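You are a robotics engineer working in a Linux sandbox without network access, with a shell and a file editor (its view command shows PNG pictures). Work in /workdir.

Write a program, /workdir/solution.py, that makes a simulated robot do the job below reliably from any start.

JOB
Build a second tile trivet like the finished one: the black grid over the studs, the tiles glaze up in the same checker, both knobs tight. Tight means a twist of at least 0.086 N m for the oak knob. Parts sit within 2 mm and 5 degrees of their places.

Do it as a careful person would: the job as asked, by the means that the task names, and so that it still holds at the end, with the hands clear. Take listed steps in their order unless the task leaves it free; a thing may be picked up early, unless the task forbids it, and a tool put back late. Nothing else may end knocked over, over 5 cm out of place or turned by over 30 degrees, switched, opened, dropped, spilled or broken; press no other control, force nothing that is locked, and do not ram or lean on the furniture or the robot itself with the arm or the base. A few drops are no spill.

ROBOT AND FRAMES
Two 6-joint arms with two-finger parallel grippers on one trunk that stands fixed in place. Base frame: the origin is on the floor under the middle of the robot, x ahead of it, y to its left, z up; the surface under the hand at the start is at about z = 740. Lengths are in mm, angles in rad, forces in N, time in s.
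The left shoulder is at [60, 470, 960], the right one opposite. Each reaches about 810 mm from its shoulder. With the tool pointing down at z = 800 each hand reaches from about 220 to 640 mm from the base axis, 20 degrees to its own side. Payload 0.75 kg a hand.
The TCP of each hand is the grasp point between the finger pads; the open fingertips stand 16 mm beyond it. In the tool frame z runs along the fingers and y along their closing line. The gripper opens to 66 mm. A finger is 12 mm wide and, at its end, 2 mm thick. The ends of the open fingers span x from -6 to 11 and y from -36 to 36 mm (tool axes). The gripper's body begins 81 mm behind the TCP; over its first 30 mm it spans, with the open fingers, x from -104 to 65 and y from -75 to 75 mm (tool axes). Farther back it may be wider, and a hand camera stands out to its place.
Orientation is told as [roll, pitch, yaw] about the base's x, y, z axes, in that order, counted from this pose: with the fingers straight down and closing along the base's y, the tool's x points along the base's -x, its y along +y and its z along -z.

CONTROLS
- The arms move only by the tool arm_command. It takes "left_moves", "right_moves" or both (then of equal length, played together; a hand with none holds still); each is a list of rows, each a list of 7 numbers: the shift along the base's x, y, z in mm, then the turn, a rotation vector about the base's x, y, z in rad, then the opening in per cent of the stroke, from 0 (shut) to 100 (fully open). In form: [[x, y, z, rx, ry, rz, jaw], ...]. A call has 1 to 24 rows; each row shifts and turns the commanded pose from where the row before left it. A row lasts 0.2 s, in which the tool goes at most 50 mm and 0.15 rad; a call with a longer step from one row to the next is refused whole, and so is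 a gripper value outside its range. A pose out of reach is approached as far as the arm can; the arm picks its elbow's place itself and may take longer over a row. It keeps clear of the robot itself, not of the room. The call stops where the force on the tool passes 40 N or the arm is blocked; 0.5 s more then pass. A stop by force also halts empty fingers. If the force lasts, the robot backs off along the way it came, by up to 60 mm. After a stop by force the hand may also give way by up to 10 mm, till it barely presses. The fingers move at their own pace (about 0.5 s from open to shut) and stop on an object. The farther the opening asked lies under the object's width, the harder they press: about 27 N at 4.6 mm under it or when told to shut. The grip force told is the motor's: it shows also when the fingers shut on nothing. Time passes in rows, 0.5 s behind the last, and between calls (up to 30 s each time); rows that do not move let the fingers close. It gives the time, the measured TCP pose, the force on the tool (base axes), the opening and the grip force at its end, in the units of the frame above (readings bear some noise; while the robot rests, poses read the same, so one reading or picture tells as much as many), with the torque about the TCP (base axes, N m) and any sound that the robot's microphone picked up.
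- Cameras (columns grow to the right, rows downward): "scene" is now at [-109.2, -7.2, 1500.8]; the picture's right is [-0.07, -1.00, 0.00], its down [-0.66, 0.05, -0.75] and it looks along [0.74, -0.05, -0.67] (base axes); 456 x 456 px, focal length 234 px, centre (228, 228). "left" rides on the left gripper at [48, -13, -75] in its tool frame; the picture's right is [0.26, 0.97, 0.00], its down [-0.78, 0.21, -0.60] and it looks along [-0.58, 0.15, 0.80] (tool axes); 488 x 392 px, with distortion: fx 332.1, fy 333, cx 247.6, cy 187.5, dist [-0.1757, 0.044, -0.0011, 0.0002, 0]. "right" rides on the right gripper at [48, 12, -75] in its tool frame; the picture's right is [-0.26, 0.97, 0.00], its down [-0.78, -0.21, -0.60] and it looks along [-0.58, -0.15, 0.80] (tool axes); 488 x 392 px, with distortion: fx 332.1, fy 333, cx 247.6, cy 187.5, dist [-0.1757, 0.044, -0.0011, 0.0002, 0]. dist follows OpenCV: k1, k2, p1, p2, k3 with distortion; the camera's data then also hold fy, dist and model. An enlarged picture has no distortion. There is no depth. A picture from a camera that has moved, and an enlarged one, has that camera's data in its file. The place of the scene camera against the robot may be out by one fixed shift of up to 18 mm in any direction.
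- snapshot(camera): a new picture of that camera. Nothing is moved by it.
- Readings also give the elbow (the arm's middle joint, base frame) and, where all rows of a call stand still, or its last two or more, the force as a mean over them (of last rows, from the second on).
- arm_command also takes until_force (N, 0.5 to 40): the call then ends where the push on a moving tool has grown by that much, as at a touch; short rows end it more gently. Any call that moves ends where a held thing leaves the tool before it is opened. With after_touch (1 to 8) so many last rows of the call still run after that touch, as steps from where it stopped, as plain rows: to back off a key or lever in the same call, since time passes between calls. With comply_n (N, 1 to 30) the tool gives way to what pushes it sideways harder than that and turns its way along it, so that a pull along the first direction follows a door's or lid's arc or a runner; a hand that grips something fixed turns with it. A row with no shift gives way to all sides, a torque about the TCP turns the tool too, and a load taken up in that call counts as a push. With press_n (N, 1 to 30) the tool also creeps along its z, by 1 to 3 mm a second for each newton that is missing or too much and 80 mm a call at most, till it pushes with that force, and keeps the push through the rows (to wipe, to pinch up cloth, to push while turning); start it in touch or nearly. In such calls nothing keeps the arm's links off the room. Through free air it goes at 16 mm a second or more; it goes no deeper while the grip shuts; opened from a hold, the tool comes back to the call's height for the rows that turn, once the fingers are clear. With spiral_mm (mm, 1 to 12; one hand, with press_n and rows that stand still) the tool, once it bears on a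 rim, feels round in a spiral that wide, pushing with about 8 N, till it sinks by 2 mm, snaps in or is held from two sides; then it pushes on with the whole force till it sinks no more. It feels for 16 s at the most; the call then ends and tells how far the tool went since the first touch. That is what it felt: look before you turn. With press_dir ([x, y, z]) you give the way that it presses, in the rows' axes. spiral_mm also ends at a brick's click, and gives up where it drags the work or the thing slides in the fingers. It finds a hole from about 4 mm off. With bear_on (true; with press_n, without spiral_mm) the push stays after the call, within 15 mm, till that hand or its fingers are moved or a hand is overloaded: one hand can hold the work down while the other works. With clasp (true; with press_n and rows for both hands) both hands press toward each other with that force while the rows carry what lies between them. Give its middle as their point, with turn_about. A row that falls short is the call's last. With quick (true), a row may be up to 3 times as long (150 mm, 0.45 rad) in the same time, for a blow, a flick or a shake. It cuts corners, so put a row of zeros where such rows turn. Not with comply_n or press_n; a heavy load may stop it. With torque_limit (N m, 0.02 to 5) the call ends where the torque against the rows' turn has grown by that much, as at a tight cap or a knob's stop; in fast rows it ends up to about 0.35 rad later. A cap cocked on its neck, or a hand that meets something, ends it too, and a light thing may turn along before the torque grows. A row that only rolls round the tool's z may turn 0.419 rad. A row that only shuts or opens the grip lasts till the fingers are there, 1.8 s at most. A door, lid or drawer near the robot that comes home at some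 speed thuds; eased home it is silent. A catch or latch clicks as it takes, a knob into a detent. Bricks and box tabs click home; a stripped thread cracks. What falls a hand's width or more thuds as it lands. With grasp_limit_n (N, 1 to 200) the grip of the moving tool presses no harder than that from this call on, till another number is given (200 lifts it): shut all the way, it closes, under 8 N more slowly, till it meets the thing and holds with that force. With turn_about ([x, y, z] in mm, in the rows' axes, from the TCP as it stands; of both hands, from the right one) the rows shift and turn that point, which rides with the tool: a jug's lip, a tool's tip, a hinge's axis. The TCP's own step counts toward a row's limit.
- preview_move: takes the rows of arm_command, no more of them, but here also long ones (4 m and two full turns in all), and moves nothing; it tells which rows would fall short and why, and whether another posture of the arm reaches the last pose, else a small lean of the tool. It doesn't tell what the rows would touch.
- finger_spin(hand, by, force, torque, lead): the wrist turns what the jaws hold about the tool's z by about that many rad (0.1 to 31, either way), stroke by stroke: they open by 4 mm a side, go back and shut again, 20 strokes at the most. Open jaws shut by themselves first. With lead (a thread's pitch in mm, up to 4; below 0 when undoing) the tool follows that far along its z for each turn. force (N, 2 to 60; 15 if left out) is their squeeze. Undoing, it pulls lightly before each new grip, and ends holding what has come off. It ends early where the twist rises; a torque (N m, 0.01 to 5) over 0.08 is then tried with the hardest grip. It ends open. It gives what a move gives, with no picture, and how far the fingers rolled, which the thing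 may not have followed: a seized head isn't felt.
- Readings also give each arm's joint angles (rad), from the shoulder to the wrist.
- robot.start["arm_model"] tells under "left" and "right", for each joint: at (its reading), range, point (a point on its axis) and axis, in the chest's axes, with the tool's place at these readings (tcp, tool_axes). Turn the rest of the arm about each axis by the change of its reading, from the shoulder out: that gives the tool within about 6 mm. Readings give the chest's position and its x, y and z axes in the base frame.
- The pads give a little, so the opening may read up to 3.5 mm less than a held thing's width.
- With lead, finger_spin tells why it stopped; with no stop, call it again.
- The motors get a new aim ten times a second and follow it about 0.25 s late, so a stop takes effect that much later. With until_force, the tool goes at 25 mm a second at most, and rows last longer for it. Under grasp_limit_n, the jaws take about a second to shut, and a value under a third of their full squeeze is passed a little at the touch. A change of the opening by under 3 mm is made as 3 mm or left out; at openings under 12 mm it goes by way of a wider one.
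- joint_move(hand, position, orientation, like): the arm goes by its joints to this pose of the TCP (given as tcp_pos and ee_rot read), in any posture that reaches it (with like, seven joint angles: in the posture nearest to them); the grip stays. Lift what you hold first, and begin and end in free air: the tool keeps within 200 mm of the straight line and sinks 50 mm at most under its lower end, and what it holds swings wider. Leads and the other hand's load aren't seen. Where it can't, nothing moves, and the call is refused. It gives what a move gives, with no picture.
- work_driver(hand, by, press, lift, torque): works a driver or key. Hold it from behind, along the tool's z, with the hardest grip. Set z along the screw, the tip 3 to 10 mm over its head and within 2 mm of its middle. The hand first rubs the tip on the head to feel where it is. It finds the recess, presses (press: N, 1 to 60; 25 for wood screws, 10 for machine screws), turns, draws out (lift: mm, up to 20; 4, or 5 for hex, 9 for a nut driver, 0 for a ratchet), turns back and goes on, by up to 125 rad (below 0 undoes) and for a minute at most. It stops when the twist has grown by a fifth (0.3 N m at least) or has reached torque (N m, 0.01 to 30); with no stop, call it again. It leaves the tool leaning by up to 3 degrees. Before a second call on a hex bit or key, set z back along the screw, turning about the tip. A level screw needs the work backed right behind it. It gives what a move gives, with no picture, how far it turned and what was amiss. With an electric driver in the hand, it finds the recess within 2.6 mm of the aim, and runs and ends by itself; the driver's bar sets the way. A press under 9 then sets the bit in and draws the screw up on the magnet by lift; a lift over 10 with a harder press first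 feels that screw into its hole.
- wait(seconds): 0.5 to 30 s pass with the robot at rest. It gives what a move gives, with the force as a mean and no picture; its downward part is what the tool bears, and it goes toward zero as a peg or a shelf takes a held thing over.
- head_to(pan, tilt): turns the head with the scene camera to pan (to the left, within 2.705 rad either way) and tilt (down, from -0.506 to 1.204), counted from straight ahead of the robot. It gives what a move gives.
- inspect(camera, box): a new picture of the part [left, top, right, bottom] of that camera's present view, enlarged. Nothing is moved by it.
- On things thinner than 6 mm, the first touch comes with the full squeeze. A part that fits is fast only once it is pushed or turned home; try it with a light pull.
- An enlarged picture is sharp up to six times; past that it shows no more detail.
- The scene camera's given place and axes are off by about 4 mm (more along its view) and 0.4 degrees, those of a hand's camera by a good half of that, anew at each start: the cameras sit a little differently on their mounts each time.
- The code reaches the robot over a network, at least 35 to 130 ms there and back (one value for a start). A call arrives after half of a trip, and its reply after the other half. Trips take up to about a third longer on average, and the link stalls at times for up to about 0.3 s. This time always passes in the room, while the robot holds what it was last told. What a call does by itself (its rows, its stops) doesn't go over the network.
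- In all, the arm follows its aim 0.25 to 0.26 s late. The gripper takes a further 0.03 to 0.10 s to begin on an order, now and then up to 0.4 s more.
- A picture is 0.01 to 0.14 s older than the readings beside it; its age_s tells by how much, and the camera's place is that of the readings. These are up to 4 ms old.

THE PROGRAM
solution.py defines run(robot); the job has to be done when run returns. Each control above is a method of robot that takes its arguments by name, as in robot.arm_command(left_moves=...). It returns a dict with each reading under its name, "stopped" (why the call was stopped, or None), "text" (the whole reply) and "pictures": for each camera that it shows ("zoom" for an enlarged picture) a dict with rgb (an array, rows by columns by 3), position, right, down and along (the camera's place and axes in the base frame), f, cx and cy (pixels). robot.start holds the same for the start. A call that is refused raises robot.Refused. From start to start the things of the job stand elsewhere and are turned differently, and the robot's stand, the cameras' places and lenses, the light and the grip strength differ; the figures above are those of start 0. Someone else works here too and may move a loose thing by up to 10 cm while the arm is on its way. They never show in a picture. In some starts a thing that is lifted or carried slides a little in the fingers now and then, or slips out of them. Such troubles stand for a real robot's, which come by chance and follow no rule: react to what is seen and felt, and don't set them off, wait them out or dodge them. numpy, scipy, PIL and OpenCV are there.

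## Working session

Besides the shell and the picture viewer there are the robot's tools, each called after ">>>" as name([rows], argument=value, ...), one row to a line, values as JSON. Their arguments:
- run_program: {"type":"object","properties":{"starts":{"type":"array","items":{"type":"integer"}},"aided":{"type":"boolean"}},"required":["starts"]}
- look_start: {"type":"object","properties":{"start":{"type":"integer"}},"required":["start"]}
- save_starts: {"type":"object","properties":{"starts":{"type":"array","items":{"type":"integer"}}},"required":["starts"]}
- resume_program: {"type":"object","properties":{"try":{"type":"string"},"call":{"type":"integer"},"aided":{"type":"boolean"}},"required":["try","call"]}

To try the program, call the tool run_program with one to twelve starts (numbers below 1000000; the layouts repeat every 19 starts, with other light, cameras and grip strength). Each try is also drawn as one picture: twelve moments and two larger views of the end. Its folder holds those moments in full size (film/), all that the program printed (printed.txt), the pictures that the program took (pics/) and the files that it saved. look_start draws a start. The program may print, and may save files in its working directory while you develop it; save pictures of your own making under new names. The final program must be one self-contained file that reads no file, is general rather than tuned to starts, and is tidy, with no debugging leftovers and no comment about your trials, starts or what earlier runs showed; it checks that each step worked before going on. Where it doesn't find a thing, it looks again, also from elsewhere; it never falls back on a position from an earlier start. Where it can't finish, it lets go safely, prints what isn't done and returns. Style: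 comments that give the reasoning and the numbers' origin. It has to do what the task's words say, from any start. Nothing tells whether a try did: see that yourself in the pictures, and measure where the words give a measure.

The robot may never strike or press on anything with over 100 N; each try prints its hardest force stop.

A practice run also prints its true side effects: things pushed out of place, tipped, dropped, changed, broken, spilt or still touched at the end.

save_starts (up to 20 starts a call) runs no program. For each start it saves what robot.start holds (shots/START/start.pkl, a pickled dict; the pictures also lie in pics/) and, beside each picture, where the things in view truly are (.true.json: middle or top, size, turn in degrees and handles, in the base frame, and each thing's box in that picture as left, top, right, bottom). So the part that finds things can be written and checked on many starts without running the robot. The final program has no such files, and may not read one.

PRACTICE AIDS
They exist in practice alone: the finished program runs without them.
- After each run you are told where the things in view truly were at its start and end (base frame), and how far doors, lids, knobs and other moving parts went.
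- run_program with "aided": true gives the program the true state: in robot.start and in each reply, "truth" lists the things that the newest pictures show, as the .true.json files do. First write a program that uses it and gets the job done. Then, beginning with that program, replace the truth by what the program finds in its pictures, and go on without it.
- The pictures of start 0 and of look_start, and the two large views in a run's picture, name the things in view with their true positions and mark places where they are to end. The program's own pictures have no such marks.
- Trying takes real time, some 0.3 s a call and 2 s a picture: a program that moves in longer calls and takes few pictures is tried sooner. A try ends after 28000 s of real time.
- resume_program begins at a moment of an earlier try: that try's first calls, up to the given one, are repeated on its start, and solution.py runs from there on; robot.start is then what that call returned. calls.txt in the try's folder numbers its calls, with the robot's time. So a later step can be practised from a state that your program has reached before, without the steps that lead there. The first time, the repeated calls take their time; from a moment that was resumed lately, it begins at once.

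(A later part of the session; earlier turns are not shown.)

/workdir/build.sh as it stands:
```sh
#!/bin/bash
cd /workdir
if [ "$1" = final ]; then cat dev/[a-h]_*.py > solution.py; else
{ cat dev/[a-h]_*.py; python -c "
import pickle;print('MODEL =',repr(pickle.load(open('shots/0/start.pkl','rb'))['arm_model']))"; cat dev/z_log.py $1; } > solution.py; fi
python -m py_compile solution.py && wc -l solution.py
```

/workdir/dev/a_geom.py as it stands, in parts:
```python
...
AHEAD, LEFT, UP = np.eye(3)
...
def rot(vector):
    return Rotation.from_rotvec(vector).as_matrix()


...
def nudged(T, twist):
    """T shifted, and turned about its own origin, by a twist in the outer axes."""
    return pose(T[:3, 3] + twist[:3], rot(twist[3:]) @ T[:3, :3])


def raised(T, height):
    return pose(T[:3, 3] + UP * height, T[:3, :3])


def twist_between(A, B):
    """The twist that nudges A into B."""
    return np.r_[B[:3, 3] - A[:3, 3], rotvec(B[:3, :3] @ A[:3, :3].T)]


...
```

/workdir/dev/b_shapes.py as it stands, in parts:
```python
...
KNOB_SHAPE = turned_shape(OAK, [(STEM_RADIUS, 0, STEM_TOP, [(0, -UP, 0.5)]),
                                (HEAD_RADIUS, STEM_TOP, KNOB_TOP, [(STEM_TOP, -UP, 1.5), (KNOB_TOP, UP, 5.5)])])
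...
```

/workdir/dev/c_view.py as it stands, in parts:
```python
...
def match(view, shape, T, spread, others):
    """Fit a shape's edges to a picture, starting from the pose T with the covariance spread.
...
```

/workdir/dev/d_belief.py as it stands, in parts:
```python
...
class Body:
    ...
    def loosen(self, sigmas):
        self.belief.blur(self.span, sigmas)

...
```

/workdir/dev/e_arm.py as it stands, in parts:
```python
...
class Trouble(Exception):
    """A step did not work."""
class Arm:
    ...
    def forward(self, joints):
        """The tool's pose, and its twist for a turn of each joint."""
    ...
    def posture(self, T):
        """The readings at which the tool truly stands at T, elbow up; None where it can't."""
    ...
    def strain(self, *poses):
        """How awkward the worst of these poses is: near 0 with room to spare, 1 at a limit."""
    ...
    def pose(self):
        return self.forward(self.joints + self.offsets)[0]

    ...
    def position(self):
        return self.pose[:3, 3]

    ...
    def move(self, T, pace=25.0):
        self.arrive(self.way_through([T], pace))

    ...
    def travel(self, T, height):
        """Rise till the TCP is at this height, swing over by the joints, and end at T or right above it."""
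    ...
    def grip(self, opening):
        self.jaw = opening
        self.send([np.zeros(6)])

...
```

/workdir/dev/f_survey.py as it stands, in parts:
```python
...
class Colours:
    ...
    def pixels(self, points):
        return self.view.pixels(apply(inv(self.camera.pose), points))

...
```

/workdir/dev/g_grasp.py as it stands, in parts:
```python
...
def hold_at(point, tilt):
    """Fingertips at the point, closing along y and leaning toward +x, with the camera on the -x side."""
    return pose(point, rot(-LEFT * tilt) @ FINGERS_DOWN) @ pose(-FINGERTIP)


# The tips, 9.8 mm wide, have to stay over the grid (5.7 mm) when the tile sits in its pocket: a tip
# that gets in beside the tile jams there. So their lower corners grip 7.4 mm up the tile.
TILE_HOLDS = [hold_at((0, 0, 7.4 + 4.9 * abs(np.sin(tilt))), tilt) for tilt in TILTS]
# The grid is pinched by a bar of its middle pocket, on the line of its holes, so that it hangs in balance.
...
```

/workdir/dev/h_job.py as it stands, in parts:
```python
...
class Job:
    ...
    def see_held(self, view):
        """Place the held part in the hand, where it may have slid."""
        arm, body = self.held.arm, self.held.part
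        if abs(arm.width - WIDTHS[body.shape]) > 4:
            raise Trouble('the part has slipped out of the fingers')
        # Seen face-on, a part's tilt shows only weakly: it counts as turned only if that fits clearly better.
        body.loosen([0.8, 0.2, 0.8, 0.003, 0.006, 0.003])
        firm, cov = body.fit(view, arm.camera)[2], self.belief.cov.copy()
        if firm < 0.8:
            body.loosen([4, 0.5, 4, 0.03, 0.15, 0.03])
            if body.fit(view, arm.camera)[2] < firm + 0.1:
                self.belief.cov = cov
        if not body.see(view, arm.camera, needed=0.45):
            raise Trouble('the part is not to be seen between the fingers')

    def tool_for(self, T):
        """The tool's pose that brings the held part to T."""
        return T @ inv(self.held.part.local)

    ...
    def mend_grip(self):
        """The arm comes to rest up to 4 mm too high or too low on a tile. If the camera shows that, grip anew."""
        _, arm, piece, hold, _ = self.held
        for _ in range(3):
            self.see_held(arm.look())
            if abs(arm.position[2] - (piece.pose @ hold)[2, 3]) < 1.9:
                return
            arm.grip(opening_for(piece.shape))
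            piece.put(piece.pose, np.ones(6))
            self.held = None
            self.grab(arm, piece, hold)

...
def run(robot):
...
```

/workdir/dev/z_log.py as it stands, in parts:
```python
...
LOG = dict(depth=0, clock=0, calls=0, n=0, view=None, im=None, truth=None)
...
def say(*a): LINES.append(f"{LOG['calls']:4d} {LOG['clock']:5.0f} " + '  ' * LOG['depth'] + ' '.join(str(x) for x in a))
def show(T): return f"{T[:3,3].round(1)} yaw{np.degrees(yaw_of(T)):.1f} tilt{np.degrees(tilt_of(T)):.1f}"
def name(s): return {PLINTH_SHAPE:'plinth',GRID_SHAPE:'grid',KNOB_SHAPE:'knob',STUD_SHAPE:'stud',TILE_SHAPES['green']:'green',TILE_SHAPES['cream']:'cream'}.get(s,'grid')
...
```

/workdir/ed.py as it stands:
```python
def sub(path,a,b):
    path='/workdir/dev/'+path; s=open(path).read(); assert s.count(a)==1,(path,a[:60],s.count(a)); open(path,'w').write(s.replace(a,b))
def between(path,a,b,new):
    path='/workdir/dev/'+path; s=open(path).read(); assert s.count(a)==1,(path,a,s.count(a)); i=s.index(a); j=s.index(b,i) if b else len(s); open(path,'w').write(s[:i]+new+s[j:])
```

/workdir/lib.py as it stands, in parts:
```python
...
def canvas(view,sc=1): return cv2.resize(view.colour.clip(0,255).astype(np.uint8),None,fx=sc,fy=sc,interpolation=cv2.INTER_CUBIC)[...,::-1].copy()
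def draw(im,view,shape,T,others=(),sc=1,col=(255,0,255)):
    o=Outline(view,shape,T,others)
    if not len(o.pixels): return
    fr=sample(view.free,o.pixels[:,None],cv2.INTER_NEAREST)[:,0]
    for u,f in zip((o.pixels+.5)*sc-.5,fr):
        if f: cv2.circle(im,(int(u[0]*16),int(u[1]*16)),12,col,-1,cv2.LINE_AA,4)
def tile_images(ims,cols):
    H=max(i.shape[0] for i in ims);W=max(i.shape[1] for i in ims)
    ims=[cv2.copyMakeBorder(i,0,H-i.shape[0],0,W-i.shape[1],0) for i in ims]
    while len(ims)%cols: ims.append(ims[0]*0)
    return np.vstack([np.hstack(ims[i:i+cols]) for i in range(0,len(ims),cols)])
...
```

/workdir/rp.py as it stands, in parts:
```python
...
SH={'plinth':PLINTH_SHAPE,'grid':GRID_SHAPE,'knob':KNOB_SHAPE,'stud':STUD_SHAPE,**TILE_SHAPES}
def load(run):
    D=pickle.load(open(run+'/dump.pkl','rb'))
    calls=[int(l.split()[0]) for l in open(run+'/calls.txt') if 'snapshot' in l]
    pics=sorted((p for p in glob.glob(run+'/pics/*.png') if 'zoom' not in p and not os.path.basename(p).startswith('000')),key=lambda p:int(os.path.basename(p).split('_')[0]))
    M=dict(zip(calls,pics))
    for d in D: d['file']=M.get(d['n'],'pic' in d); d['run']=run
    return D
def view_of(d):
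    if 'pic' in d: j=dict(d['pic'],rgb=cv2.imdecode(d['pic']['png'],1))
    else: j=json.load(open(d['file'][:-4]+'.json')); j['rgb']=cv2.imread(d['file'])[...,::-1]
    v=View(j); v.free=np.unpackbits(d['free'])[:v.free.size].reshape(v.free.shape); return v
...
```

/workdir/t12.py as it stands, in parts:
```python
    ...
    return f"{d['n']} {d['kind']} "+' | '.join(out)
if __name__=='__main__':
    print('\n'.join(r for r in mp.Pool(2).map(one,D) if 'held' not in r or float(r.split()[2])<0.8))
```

View /tmp/m.png

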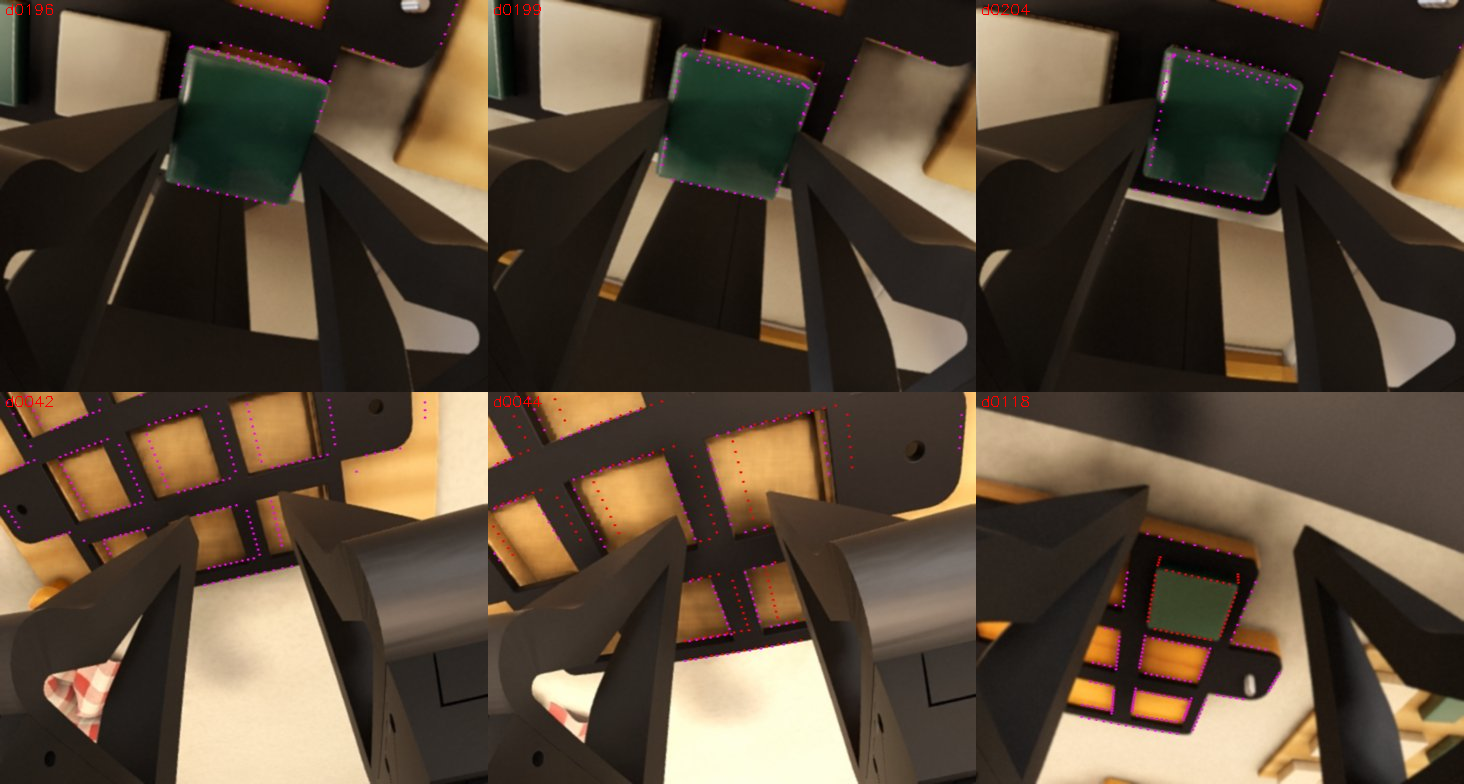

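```bash
cd /workdir && cat dev/x_drop.py; cat dev/x_ref.py; for r in 028_start4 027_start22; do echo $r; tail -12 runs/$r/log.txt | cut -c1-220; cat runs/$r/printed.txt | tail -3 | cut -c1-300; done; ls runs | tail -50 | tr '\n' ' '
```

```text
def _run(robot):
    job = Job(robot); rng = np.random.default_rng(int(robot.start['left_tcp_pos'][0] * 10) + SEED); data = []
    def stock():
        try: job.take_stock()
        except Trouble: pass
        data.append(dict(pic=keep(job.survey.view), eye=job.head.camera.pose, truth=LOG['truth'], plinth=job.plinth.pose, model=job.model, pattern=job.pattern, filled=job.filled))
        data[-1]['truth'] = robot.snapshot(camera='scene')['truth']
        pickle.dump(data, open('drops.pkl', 'wb'))
    stock()
    for k in range(3): job.set_tile(*job.next_tile())
    stock()
    for k in range(8):
        try:
            parts = [p for p in job.loose if upright(p) and plate_gap(job.plinth.pose, p.pose[:3, 3]) > 30 and (p.shape is KNOB_SHAPE) == (k >= 6)]
            part = parts[rng.integers(len(parts))]
            goal = job.plinth.pose @ pose((rng.uniform(-130, 130), rng.choice([-1, 1]) * rng.uniform(40, 110), 20))
            if goal[0, 3] < job.survey.edge + 70: goal[0, 3] += 150
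            holds = KNOB_HOLDS if part.shape is KNOB_SHAPE else TILE_HOLDS
            def choose(ps):
                p = plan_carry(job.arms, ps, holds, goal, job.fitted() + job.loose) or plan_carry(job.arms, ps, holds, raised(ps[0].pose, 10), [])
                if p is None: raise Trouble('reach')
                return p
            plan = job.take_piece([part], choose); arm = plan.arm
            arm.move(raised(arm.pose, 30), 10); T = job.tool_for(raised(plan.goal, 45)); arm.travel(T, T[2, 3])
            for s in rng.permutation([-1, 1]):
                T2 = T @ pose(axes=rot(LEFT * s * rng.uniform(0.3, 0.75)))
                if T2[2, 2] < -0.7 and arm.strain(T2) < 2: arm.move(T2); break
            job.release(20)
        except Trouble: job.let_go()
        stock()
SEED = 0
REF='/workdir/runs/028_start4/drops.pkl'
028_start4
 269   555   grip: 0 -> 28.2
 272   567 travel: right miss[-0.6  0.4 -3.4] [-0.1  0.3  0.2] F[-12. -11.   1.]
 273   570 release at [426.4 -33.4 804.6] yaw-88.1 tilt28.8
 274   571   grip: 50 -> 49.1
 275   572 take_stock 
 285   575   see grid 0.93 d0.0/0.0 [357.2  -2.1 760. ] yaw92.0 tilt0.1
 286   575   see grid 0.95 d0.0/0.0 [357.2  -2.1 760. ] yaw92.0 tilt0.1
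 286   575   check head (0, -1) False 0.99 xy0.4 z-0.3 t3.3 y-0.1 TRUE z766 t0
 286   575   check head (1, 0) True 1.00 xy0.6 z0.0 t0.5 y0.2 TRUE z766 t0
 286   575   check head (1, 1) True 0.99 xy0.6 z-0.3 t1.2 y-0.6 TRUE z766 t0
 286   575 take_stock: edge 248.0 on True filled 2 loose c[543 197 744]0.97 g[452 -47 745]0.96 g[540 344 745]0.94 c[471 201 745]0.93 k[ 428 -113  738]0.94 k[ 472 -125  751]0.93 g[413   0 760]0.99
 287   575 cpu 104
[ WARN:0@107.860] global loadsave.cpp:1617 imencodeWithMetadata Unsupported depth image for selected encoder is fallbacked to CV_8U.
 287   575 cpu 104
027_start22
 279   538 travel: left miss[-2.1 -0.7  1.4] [0.  0.1 0. ] F[-11.  14.   1.]
 280   540 release at [410.1 -25.3 806.9] yaw89.3 tilt28.2
 281   541   grip: 50 -> 49.4
 282   542 take_stock 
 292   546   see grid 0.84 d0.1/0.0 [362.8 -60.4 759.8] yaw89.1 tilt0.0
 294   546   see grid 0.90 d0.0/0.0 [362.8 -60.3 759.8] yaw89.2 tilt0.0
 294   546   check head (0, 1) True 1.00 xy0.2 z0.4 t0.3 y-0.5 TRUE z766 t0
 294   546   check head (1, -1) False 0.56 xy6.8 z-0.9 t2.4 y-0.4 TRUE z772 t0
 294   546   check head (1, 0) True 1.00 xy1.0 z0.6 t0.4 y0.0 TRUE z766 t0
 294   546   check head (1, 1) True 1.00 xy0.6 z0.8 t0.2 y0.1 TRUE z766 t0
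 294   546 take_stock: edge 256.0 on True filled 3 loose c[531 121 738]0.99 g[451  -8 742]0.84 g[460 -43 745]0.78 g[522 193 746]0.69 k[ 358 -572  737]0.95 g[405  -1 762]0.88
 295   546 cpu 80
[ WARN:0@16.281] global loadsave.cpp:1617 imencodeWithMetadata Unsupported depth image for selected encoder is fallbacked to CV_8U.
 295   546 cpu 80
021_start5 022_start5 023_start19 023_start20 023_start21 023_start22 024_start19 024_start22 024_start4 025_start19 026_start22 027_start22 028_start4 029_start4 030_start4 031_start22 032_start4 033_start0 033_start1 033_start2 033_start3 034_start0 035_start0 035_start1 035_start10 035_start2 035_start6 035_start7 035_start8 035_start9 036_start23 036_start24 036_start25 036_start26 036_start29 036_start30 036_start31 036_start32 036_start33 036_start34 036_start35 036_start36 037_start25 037_start27 037_start28 037_start33 037_start38 037_start48 037_start51 037_start75 
```

```bash
cd /workdir && cat lib.py; cat rp.py; cat dev/a_geom.py | sed -n 1,100p; sed -n 1,40p dev/d_belief.py
```

```text
import glob,pickle,sys,time
for f in sorted(glob.glob('/workdir/dev/[a-h]_*.py')): exec(compile(open(f).read(),f,'exec'))
np.set_printoptions(suppress=True,linewidth=200,precision=2)
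def canvas(view,sc=1): return cv2.resize(view.colour.clip(0,255).astype(np.uint8),None,fx=sc,fy=sc,interpolation=cv2.INTER_CUBIC)[...,::-1].copy()
def draw(im,view,shape,T,others=(),sc=1,col=(255,0,255)):
    o=Outline(view,shape,T,others)
    if not len(o.pixels): return
    fr=sample(view.free,o.pixels[:,None],cv2.INTER_NEAREST)[:,0]
    for u,f in zip((o.pixels+.5)*sc-.5,fr):
        if f: cv2.circle(im,(int(u[0]*16),int(u[1]*16)),12,col,-1,cv2.LINE_AA,4)
def tile_images(ims,cols):
    H=max(i.shape[0] for i in ims);W=max(i.shape[1] for i in ims)
    ims=[cv2.copyMakeBorder(i,0,H-i.shape[0],0,W-i.shape[1],0) for i in ims]
    while len(ims)%cols: ims.append(ims[0]*0)
    return np.vstack([np.hstack(ims[i:i+cols]) for i in range(0,len(ims),cols)])
SETS=sorted(glob.glob('/workdir/runs/008_start*'),key=lambda s:int(s.split('start')[1]))
from lib import *
import json,os,re
SH={'plinth':PLINTH_SHAPE,'grid':GRID_SHAPE,'knob':KNOB_SHAPE,'stud':STUD_SHAPE,**TILE_SHAPES}
def load(run):
    D=pickle.load(open(run+'/dump.pkl','rb'))
    calls=[int(l.split()[0]) for l in open(run+'/calls.txt') if 'snapshot' in l]
    pics=sorted((p for p in glob.glob(run+'/pics/*.png') if 'zoom' not in p and not os.path.basename(p).startswith('000')),key=lambda p:int(os.path.basename(p).split('_')[0]))
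    M=dict(zip(calls,pics))
    for d in D: d['file']=M.get(d['n'],'pic' in d); d['run']=run
    return D
def view_of(d):
    if 'pic' in d: j=dict(d['pic'],rgb=cv2.imdecode(d['pic']['png'],1))
    else: j=json.load(open(d['file'][:-4]+'.json')); j['rgb']=cv2.imread(d['file'])[...,::-1]
    v=View(j); v.free=np.unpackbits(d['free'])[:v.free.size].reshape(v.free.shape); return v
def others_of(d): return [(SH[n],inv(d['eye'])@T) for n,T in d['others']]
from collections import namedtuple
from functools import lru_cache

import cv2
import numpy as np
from scipy.spatial import ConvexHull
from scipy.spatial.transform import Rotation

# ---------------------------------------------------------------- geometry
# Poses are 4x4 matrices in mm; a twist is [shift, rotation vector].

AHEAD, LEFT, UP = np.eye(3)
QUARTER = np.pi / 2
FINGERS_DOWN = np.diag([-1.0, 1.0, -1.0])   # the tool's axes at roll = pitch = yaw = 0


def rot(vector):
    return Rotation.from_rotvec(vector).as_matrix()


def rotvec(matrix):
    return Rotation.from_matrix(matrix).as_rotvec()


def pose(position=(0, 0, 0), axes=None):
    T = np.eye(4)
    T[:3, 3] = position
    if axes is not None:
        T[:3, :3] = axes
    return T


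def flat_pose(x, y, z, yaw):
    return pose((x, y, z), rot(UP * yaw))


def inv(T):
    return pose(-T[:3, :3].T @ T[:3, 3], T[:3, :3].T)


def apply(T, points):
    return np.asarray(points, float) @ T[:3, :3].T + T[:3, 3]


def nudged(T, twist):
    """T shifted, and turned about its own origin, by a twist in the outer axes."""
    return pose(T[:3, 3] + twist[:3], rot(twist[3:]) @ T[:3, :3])


def raised(T, height):
    return pose(T[:3, 3] + UP * height, T[:3, :3])


def twist_between(A, B):
    """The twist that nudges A into B."""
    return np.r_[B[:3, 3] - A[:3, 3], rotvec(B[:3, :3] @ A[:3, :3].T)]


def spun(angle):
    return pose(axes=rot(UP * angle))


def bearing(v):
    return np.arctan2(v[1], v[0])


def yaw_of(T):
    return bearing(T[:3, 0])


def tilt_of(T):
    return np.arccos(np.clip(T[2, 2], -1, 1))


def wrap(angle, period=2 * np.pi):
    return (angle + period / 2) % period - period / 2


def norm(v):
    return np.linalg.norm(v, axis=-1)


def unit(v):
    return v / np.maximum(norm(v), 1e-9)[..., None]


def dot(a, b):
    return (a * b).sum(-1)


def skew(v):
    return np.cross(np.eye(3), v)


def square_up(axes):
    """The rotation nearest to axes that were told with few decimals."""
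    u, _, vt = np.linalg.svd(axes)
    return u @ vt


# ---------------------------------------------------------------- what is known where

class Belief:
    """A Kalman filter over the errors of all frames: the arms' joints, the cameras and the parts.

    Every picture of a part ties that part to a camera, so that the joints' offsets, which put a
    hand several degrees off its readings, come out along with the places of the parts.
    """

    def __init__(self):
        self.frames, self.cov = [], np.zeros((0, 0))

    def add(self, frame, sigmas):
        """Enter a frame; gives the place of its errors in the filter."""
        self.frames.append(frame)
        self.cov = np.pad(self.cov, (0, len(sigmas)))
        span = slice(len(self.cov) - len(sigmas), len(self.cov))
        self.blur(span, sigmas)
        return span

    def blur(self, span, sigmas, keep=1.0):
        """Add doubt to some errors, after keeping only a share of what they were."""
        self.cov[span] *= keep
        self.cov[:, span] *= keep
        self.cov[span, span] += np.diag(np.square(sigmas))

    def relation(self, camera, part):
        """The part's pose in the camera's frame, and how the errors twist it."""
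        C, T = camera.pose, part.pose
        shift, turn = np.split(part.motion() - camera.motion(), 2)
        back = C[:3, :3].T
        return inv(C) @ T, np.vstack([back @ (shift - skew(T[:3, 3]) @ turn), back @ turn])

    def measure(self, camera, part, fitted, fitted_cov):
        """Take over a fit that was made with this filter's own spread as its prior."""
        _, slope = self.relation(camera, part)
        spread = slope @ self.cov @ slope.T
        gain = self.cov @ slope.T @ np.linalg.inv(spread)
        for _ in range(3):      # a large correction is not quite linear
            errors = gain @ twist_between(inv(camera.pose) @ part.pose, fitted)
```

```bash
cd /workdir && cat > t13.py <<'E'
from rp import *
from multiprocessing import Pool
def work(run):
    try: D=pickle.load(open(run+'/dump.pkl','rb'))
    except Exception: return []
    out=[]
    for d in D:
        if d['kind']=='held' and d['shape'] in('green','cream','knob') and np.trace(d['spread'][:3,:3])>25:
            v=view_of(d); sh=SH[d['shape']]; T=d['T']; ims=[]; s=f"{run[-11:]} {d['n']} {d['shape']}"
            R=d['eye'][:3,:3].T   # base->camera
            A=T[:3,:3]
            for sig,pre in(([4,.5,4,.03,.15,.03],0),([2.5,.5,2.2,.02,.08,.02],2.0)):
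                K=np.kron(np.eye(2),A); sp=K@np.diag(np.square(sig))@K.T
                F,_,sup=match(v,sh,nudged(T,np.r_[R@(-UP*pre),0,0,0]),sp,[])
                t=twist_between(T,F); s+=f" | {sup:.2f} {(A.T@t[:3]).round(1)} {np.degrees(A.T@t[3:]).round(0)}"
                im=canvas(v,2); draw(im,v,sh,F,sc=2); c=(v.pixels(T[:3,3])*2).astype(int); im=im[max(0,c[1]-190):c[1]+170,max(0,c[0]-180):c[0]+180]; cv2.putText(im,f"{run[-6:]} {d['n']} {sup:.2f}",(4,14),0,.5,(0,0,255)); ims.append(im)
            out.append((s,ims))
    return out
if __name__=='__main__':
    R=sum(Pool(6).map(work,sorted(glob.glob('/workdir/runs/03[3-7]_start*'))),[])
    for s,_ in R: print(s)
    cv2.imwrite('/tmp/m.png',cv2.resize(tile_images(sum((i for _,i in R[-12:]),[]),6),None,fx=.75,fy=.75,interpolation=cv2.INTER_AREA))
E
OMP_NUM_THREADS=1 python3 t13.py
```

```text
/033_start0 314 green | 0.86 [-1.4 -0.   3. ] [-1.  9. -2.] | 0.99 [-0.8  0.4  2. ] [ 0. 12. -1.]
/033_start2 1502 knob | 1.00 [-0.1 -0.1  3. ] [-0. -2. -0.] | 1.00 [-0.3 -0.1  3. ] [-0. -1. -0.]
/033_start3 382 knob | 1.00 [ 2.5 -0.1  4.1] [-0. -7. -0.] | 1.00 [ 1.8 -0.1  4.1] [-0. -5. -0.]
036_start25 86 green | 0.95 [ 0.6  0.8 -1.2] [ 2. -2.  0.] | 0.87 [ 0.5  0.6 -1.3] [1. 0. 0.]
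036_start36 339 green | 0.83 [0.9 0.7 1.6] [ 4. -5.  1.] | 0.83 [0.8 0.4 1.6] [ 2. -5.  0.]
037_start28 199 green | 0.98 [ 2.2  1.3 -8.8] [-0.  1. -0.] | 0.98 [-0.3 -0.  -3.5] [ 0. -0.  0.]
037_start38 363 knob | 0.91 [-2.8 -0.   0.3] [-0.  9.  0.] | 0.91 [-2.8  0.   0.2] [-0.  9.  0.]
037_start38 370 knob | 0.92 [-2.2 -0.3  0.2] [-1.  8.  0.] | 0.92 [-2.2 -0.2  0.2] [-1.  8.  0.]
037_start75 188 green | 0.95 [ 0.8 -0.1 -1.1] [0. 1. 0.] | 0.73 [ 2.3  0.8 -3.8] [-0.  0. -0.]
037_start75 360 knob | 0.81 [ 2.6 -0.4  0.8] [-1. -8.  1.] | 0.81 [ 2.6 -0.3  0.9] [-1. -8. -0.]
```

View /tmp/m.png

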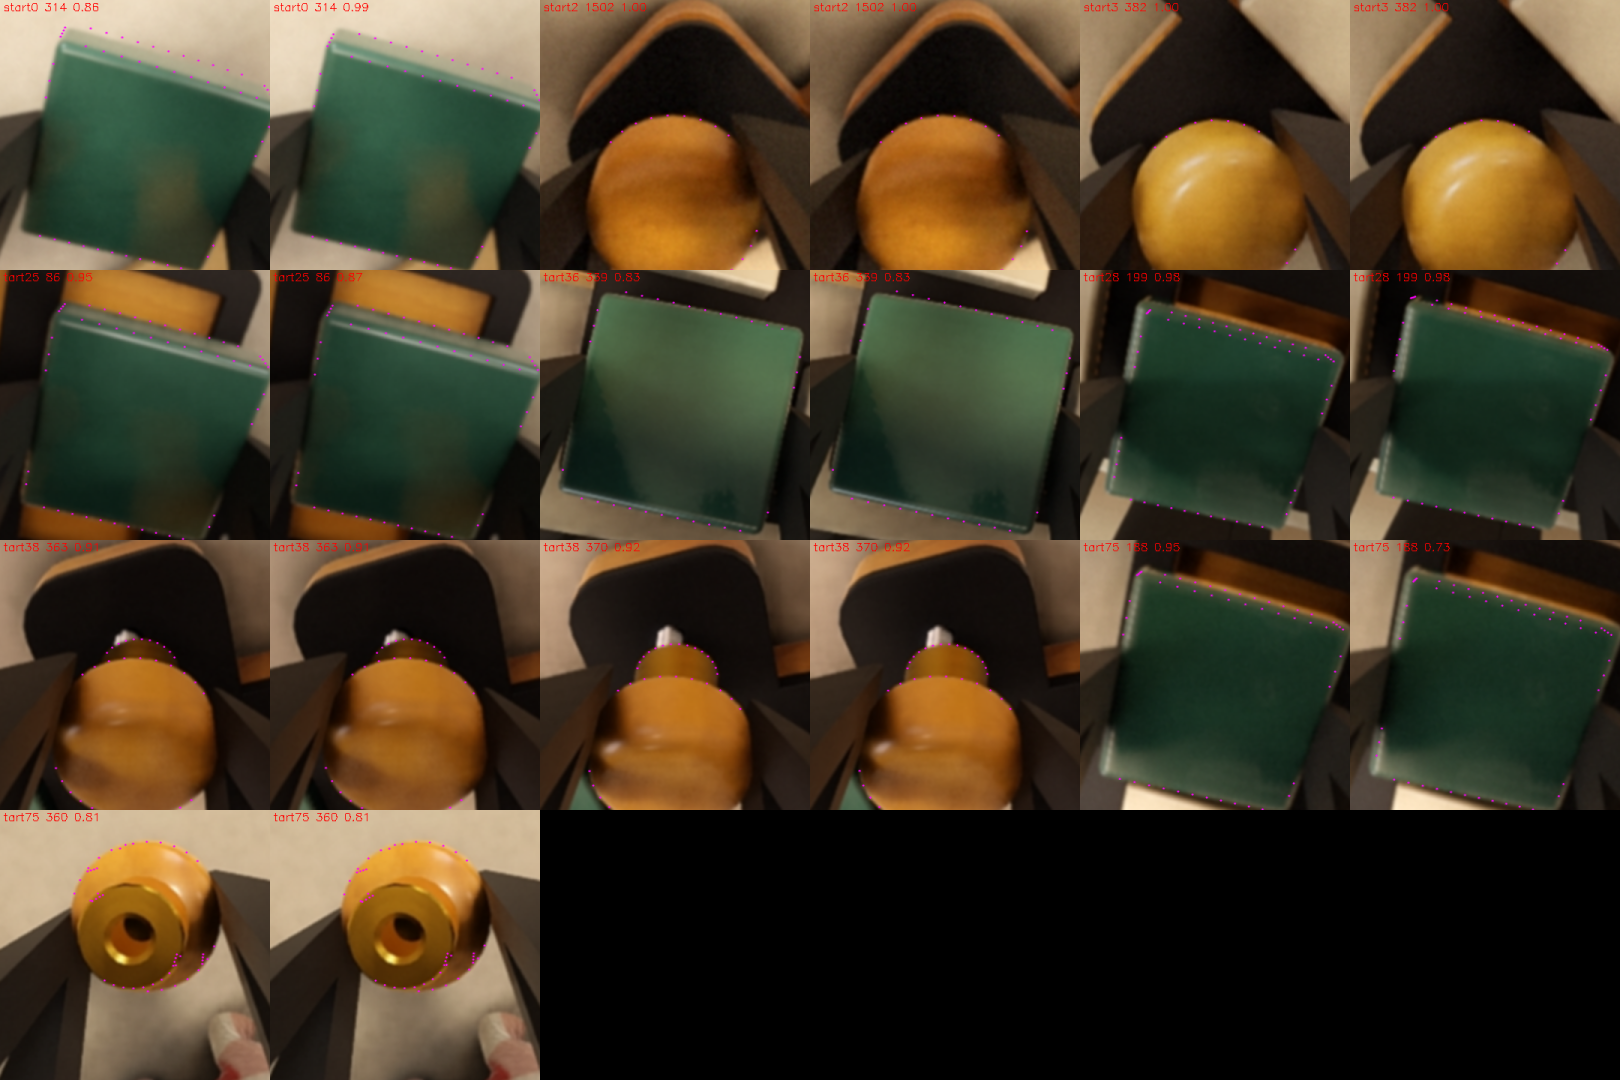

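```bash
cd /workdir && python3 - <<'E'
from ed import *
sub('h_job.py',"body.loosen([4, 0.5, 4, 0.03, 0.15, 0.03])","body.loosen([3, 0.4, 2.5, 0.02, 0.12, 0.02])")
sub('g_grasp.py','''# that gets in beside the tile jams there. So their lower corners grip 7.4 mm up the tile.
TILE_HOLDS = [hold_at((0, 0, 7.4 + 4.9''','''# that gets in beside the tile jams there. So their lower corners grip 6.9 mm up the tile.
TILE_HOLDS = [hold_at((0, 0, 6.9 + 4.9''')
sub('h_job.py',"(piece.pose @ hold)[2, 3]) < 1.9:","(piece.pose @ hold)[2, 3]) < 1.6:")
E
cat > dev/x_inject.py <<'E'

LOG['most'] = 1500; LOG['cpu'] = 900
_carry = Job.carry
def carry(s, plate, place, height):
    rng = LOG.setdefault('rng', np.random.default_rng(int(abs(s.robot.start['left_tcp_pos'][0]) * 10) + SEED))
    knob = s.held.part.shape is KNOB_SHAPE; kind = 'k' if knob else 't'
    if LOG.setdefault(kind, 0) < (1 if knob else 3) and rng.random() < (0.8 if knob else 0.35):
        LOG[kind] += 1; arm = s.held.arm
        T = s.tool_for(raised(plate.pose @ place, height)); u = rng.uniform(0.35, 1.0)
        a, b = arm.posture(raised(arm.pose, max(0, T[2, 3] - arm.position[2]))), arm.posture(T)
        if a is not None and b is not None:
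            M = arm.forward(a + u * (b - a) + arm.offsets)[0]; M = raised(M, T[2, 3] - M[2, 3])
            if arm.posture(M) is not None:
                arm.travel(M, M[2, 3])
                if rng.random() < 0.6:
                    for sg in rng.permutation([-1, 1]):
                        T2 = raised(M, 6) @ pose(axes=rot(LEFT * sg * rng.uniform(0.2, 0.6)))
                        if T2[2, 2] < -0.7 and arm.strain(T2) < 2: arm.move(T2); break
                say('INJECT', name(s.held.part.shape), show(s.held.part.pose))
                arm.grip(arm.width + 16); arm.move(raised(arm.pose, 25)); arm.grip(0)
                raise Trouble('injected drop')
    return _carry(s, plate, place, height)
Job.carry = carry
SEED = 0
E
./build.sh dev/x_inject.py
```

```text
2188 solution.py
```

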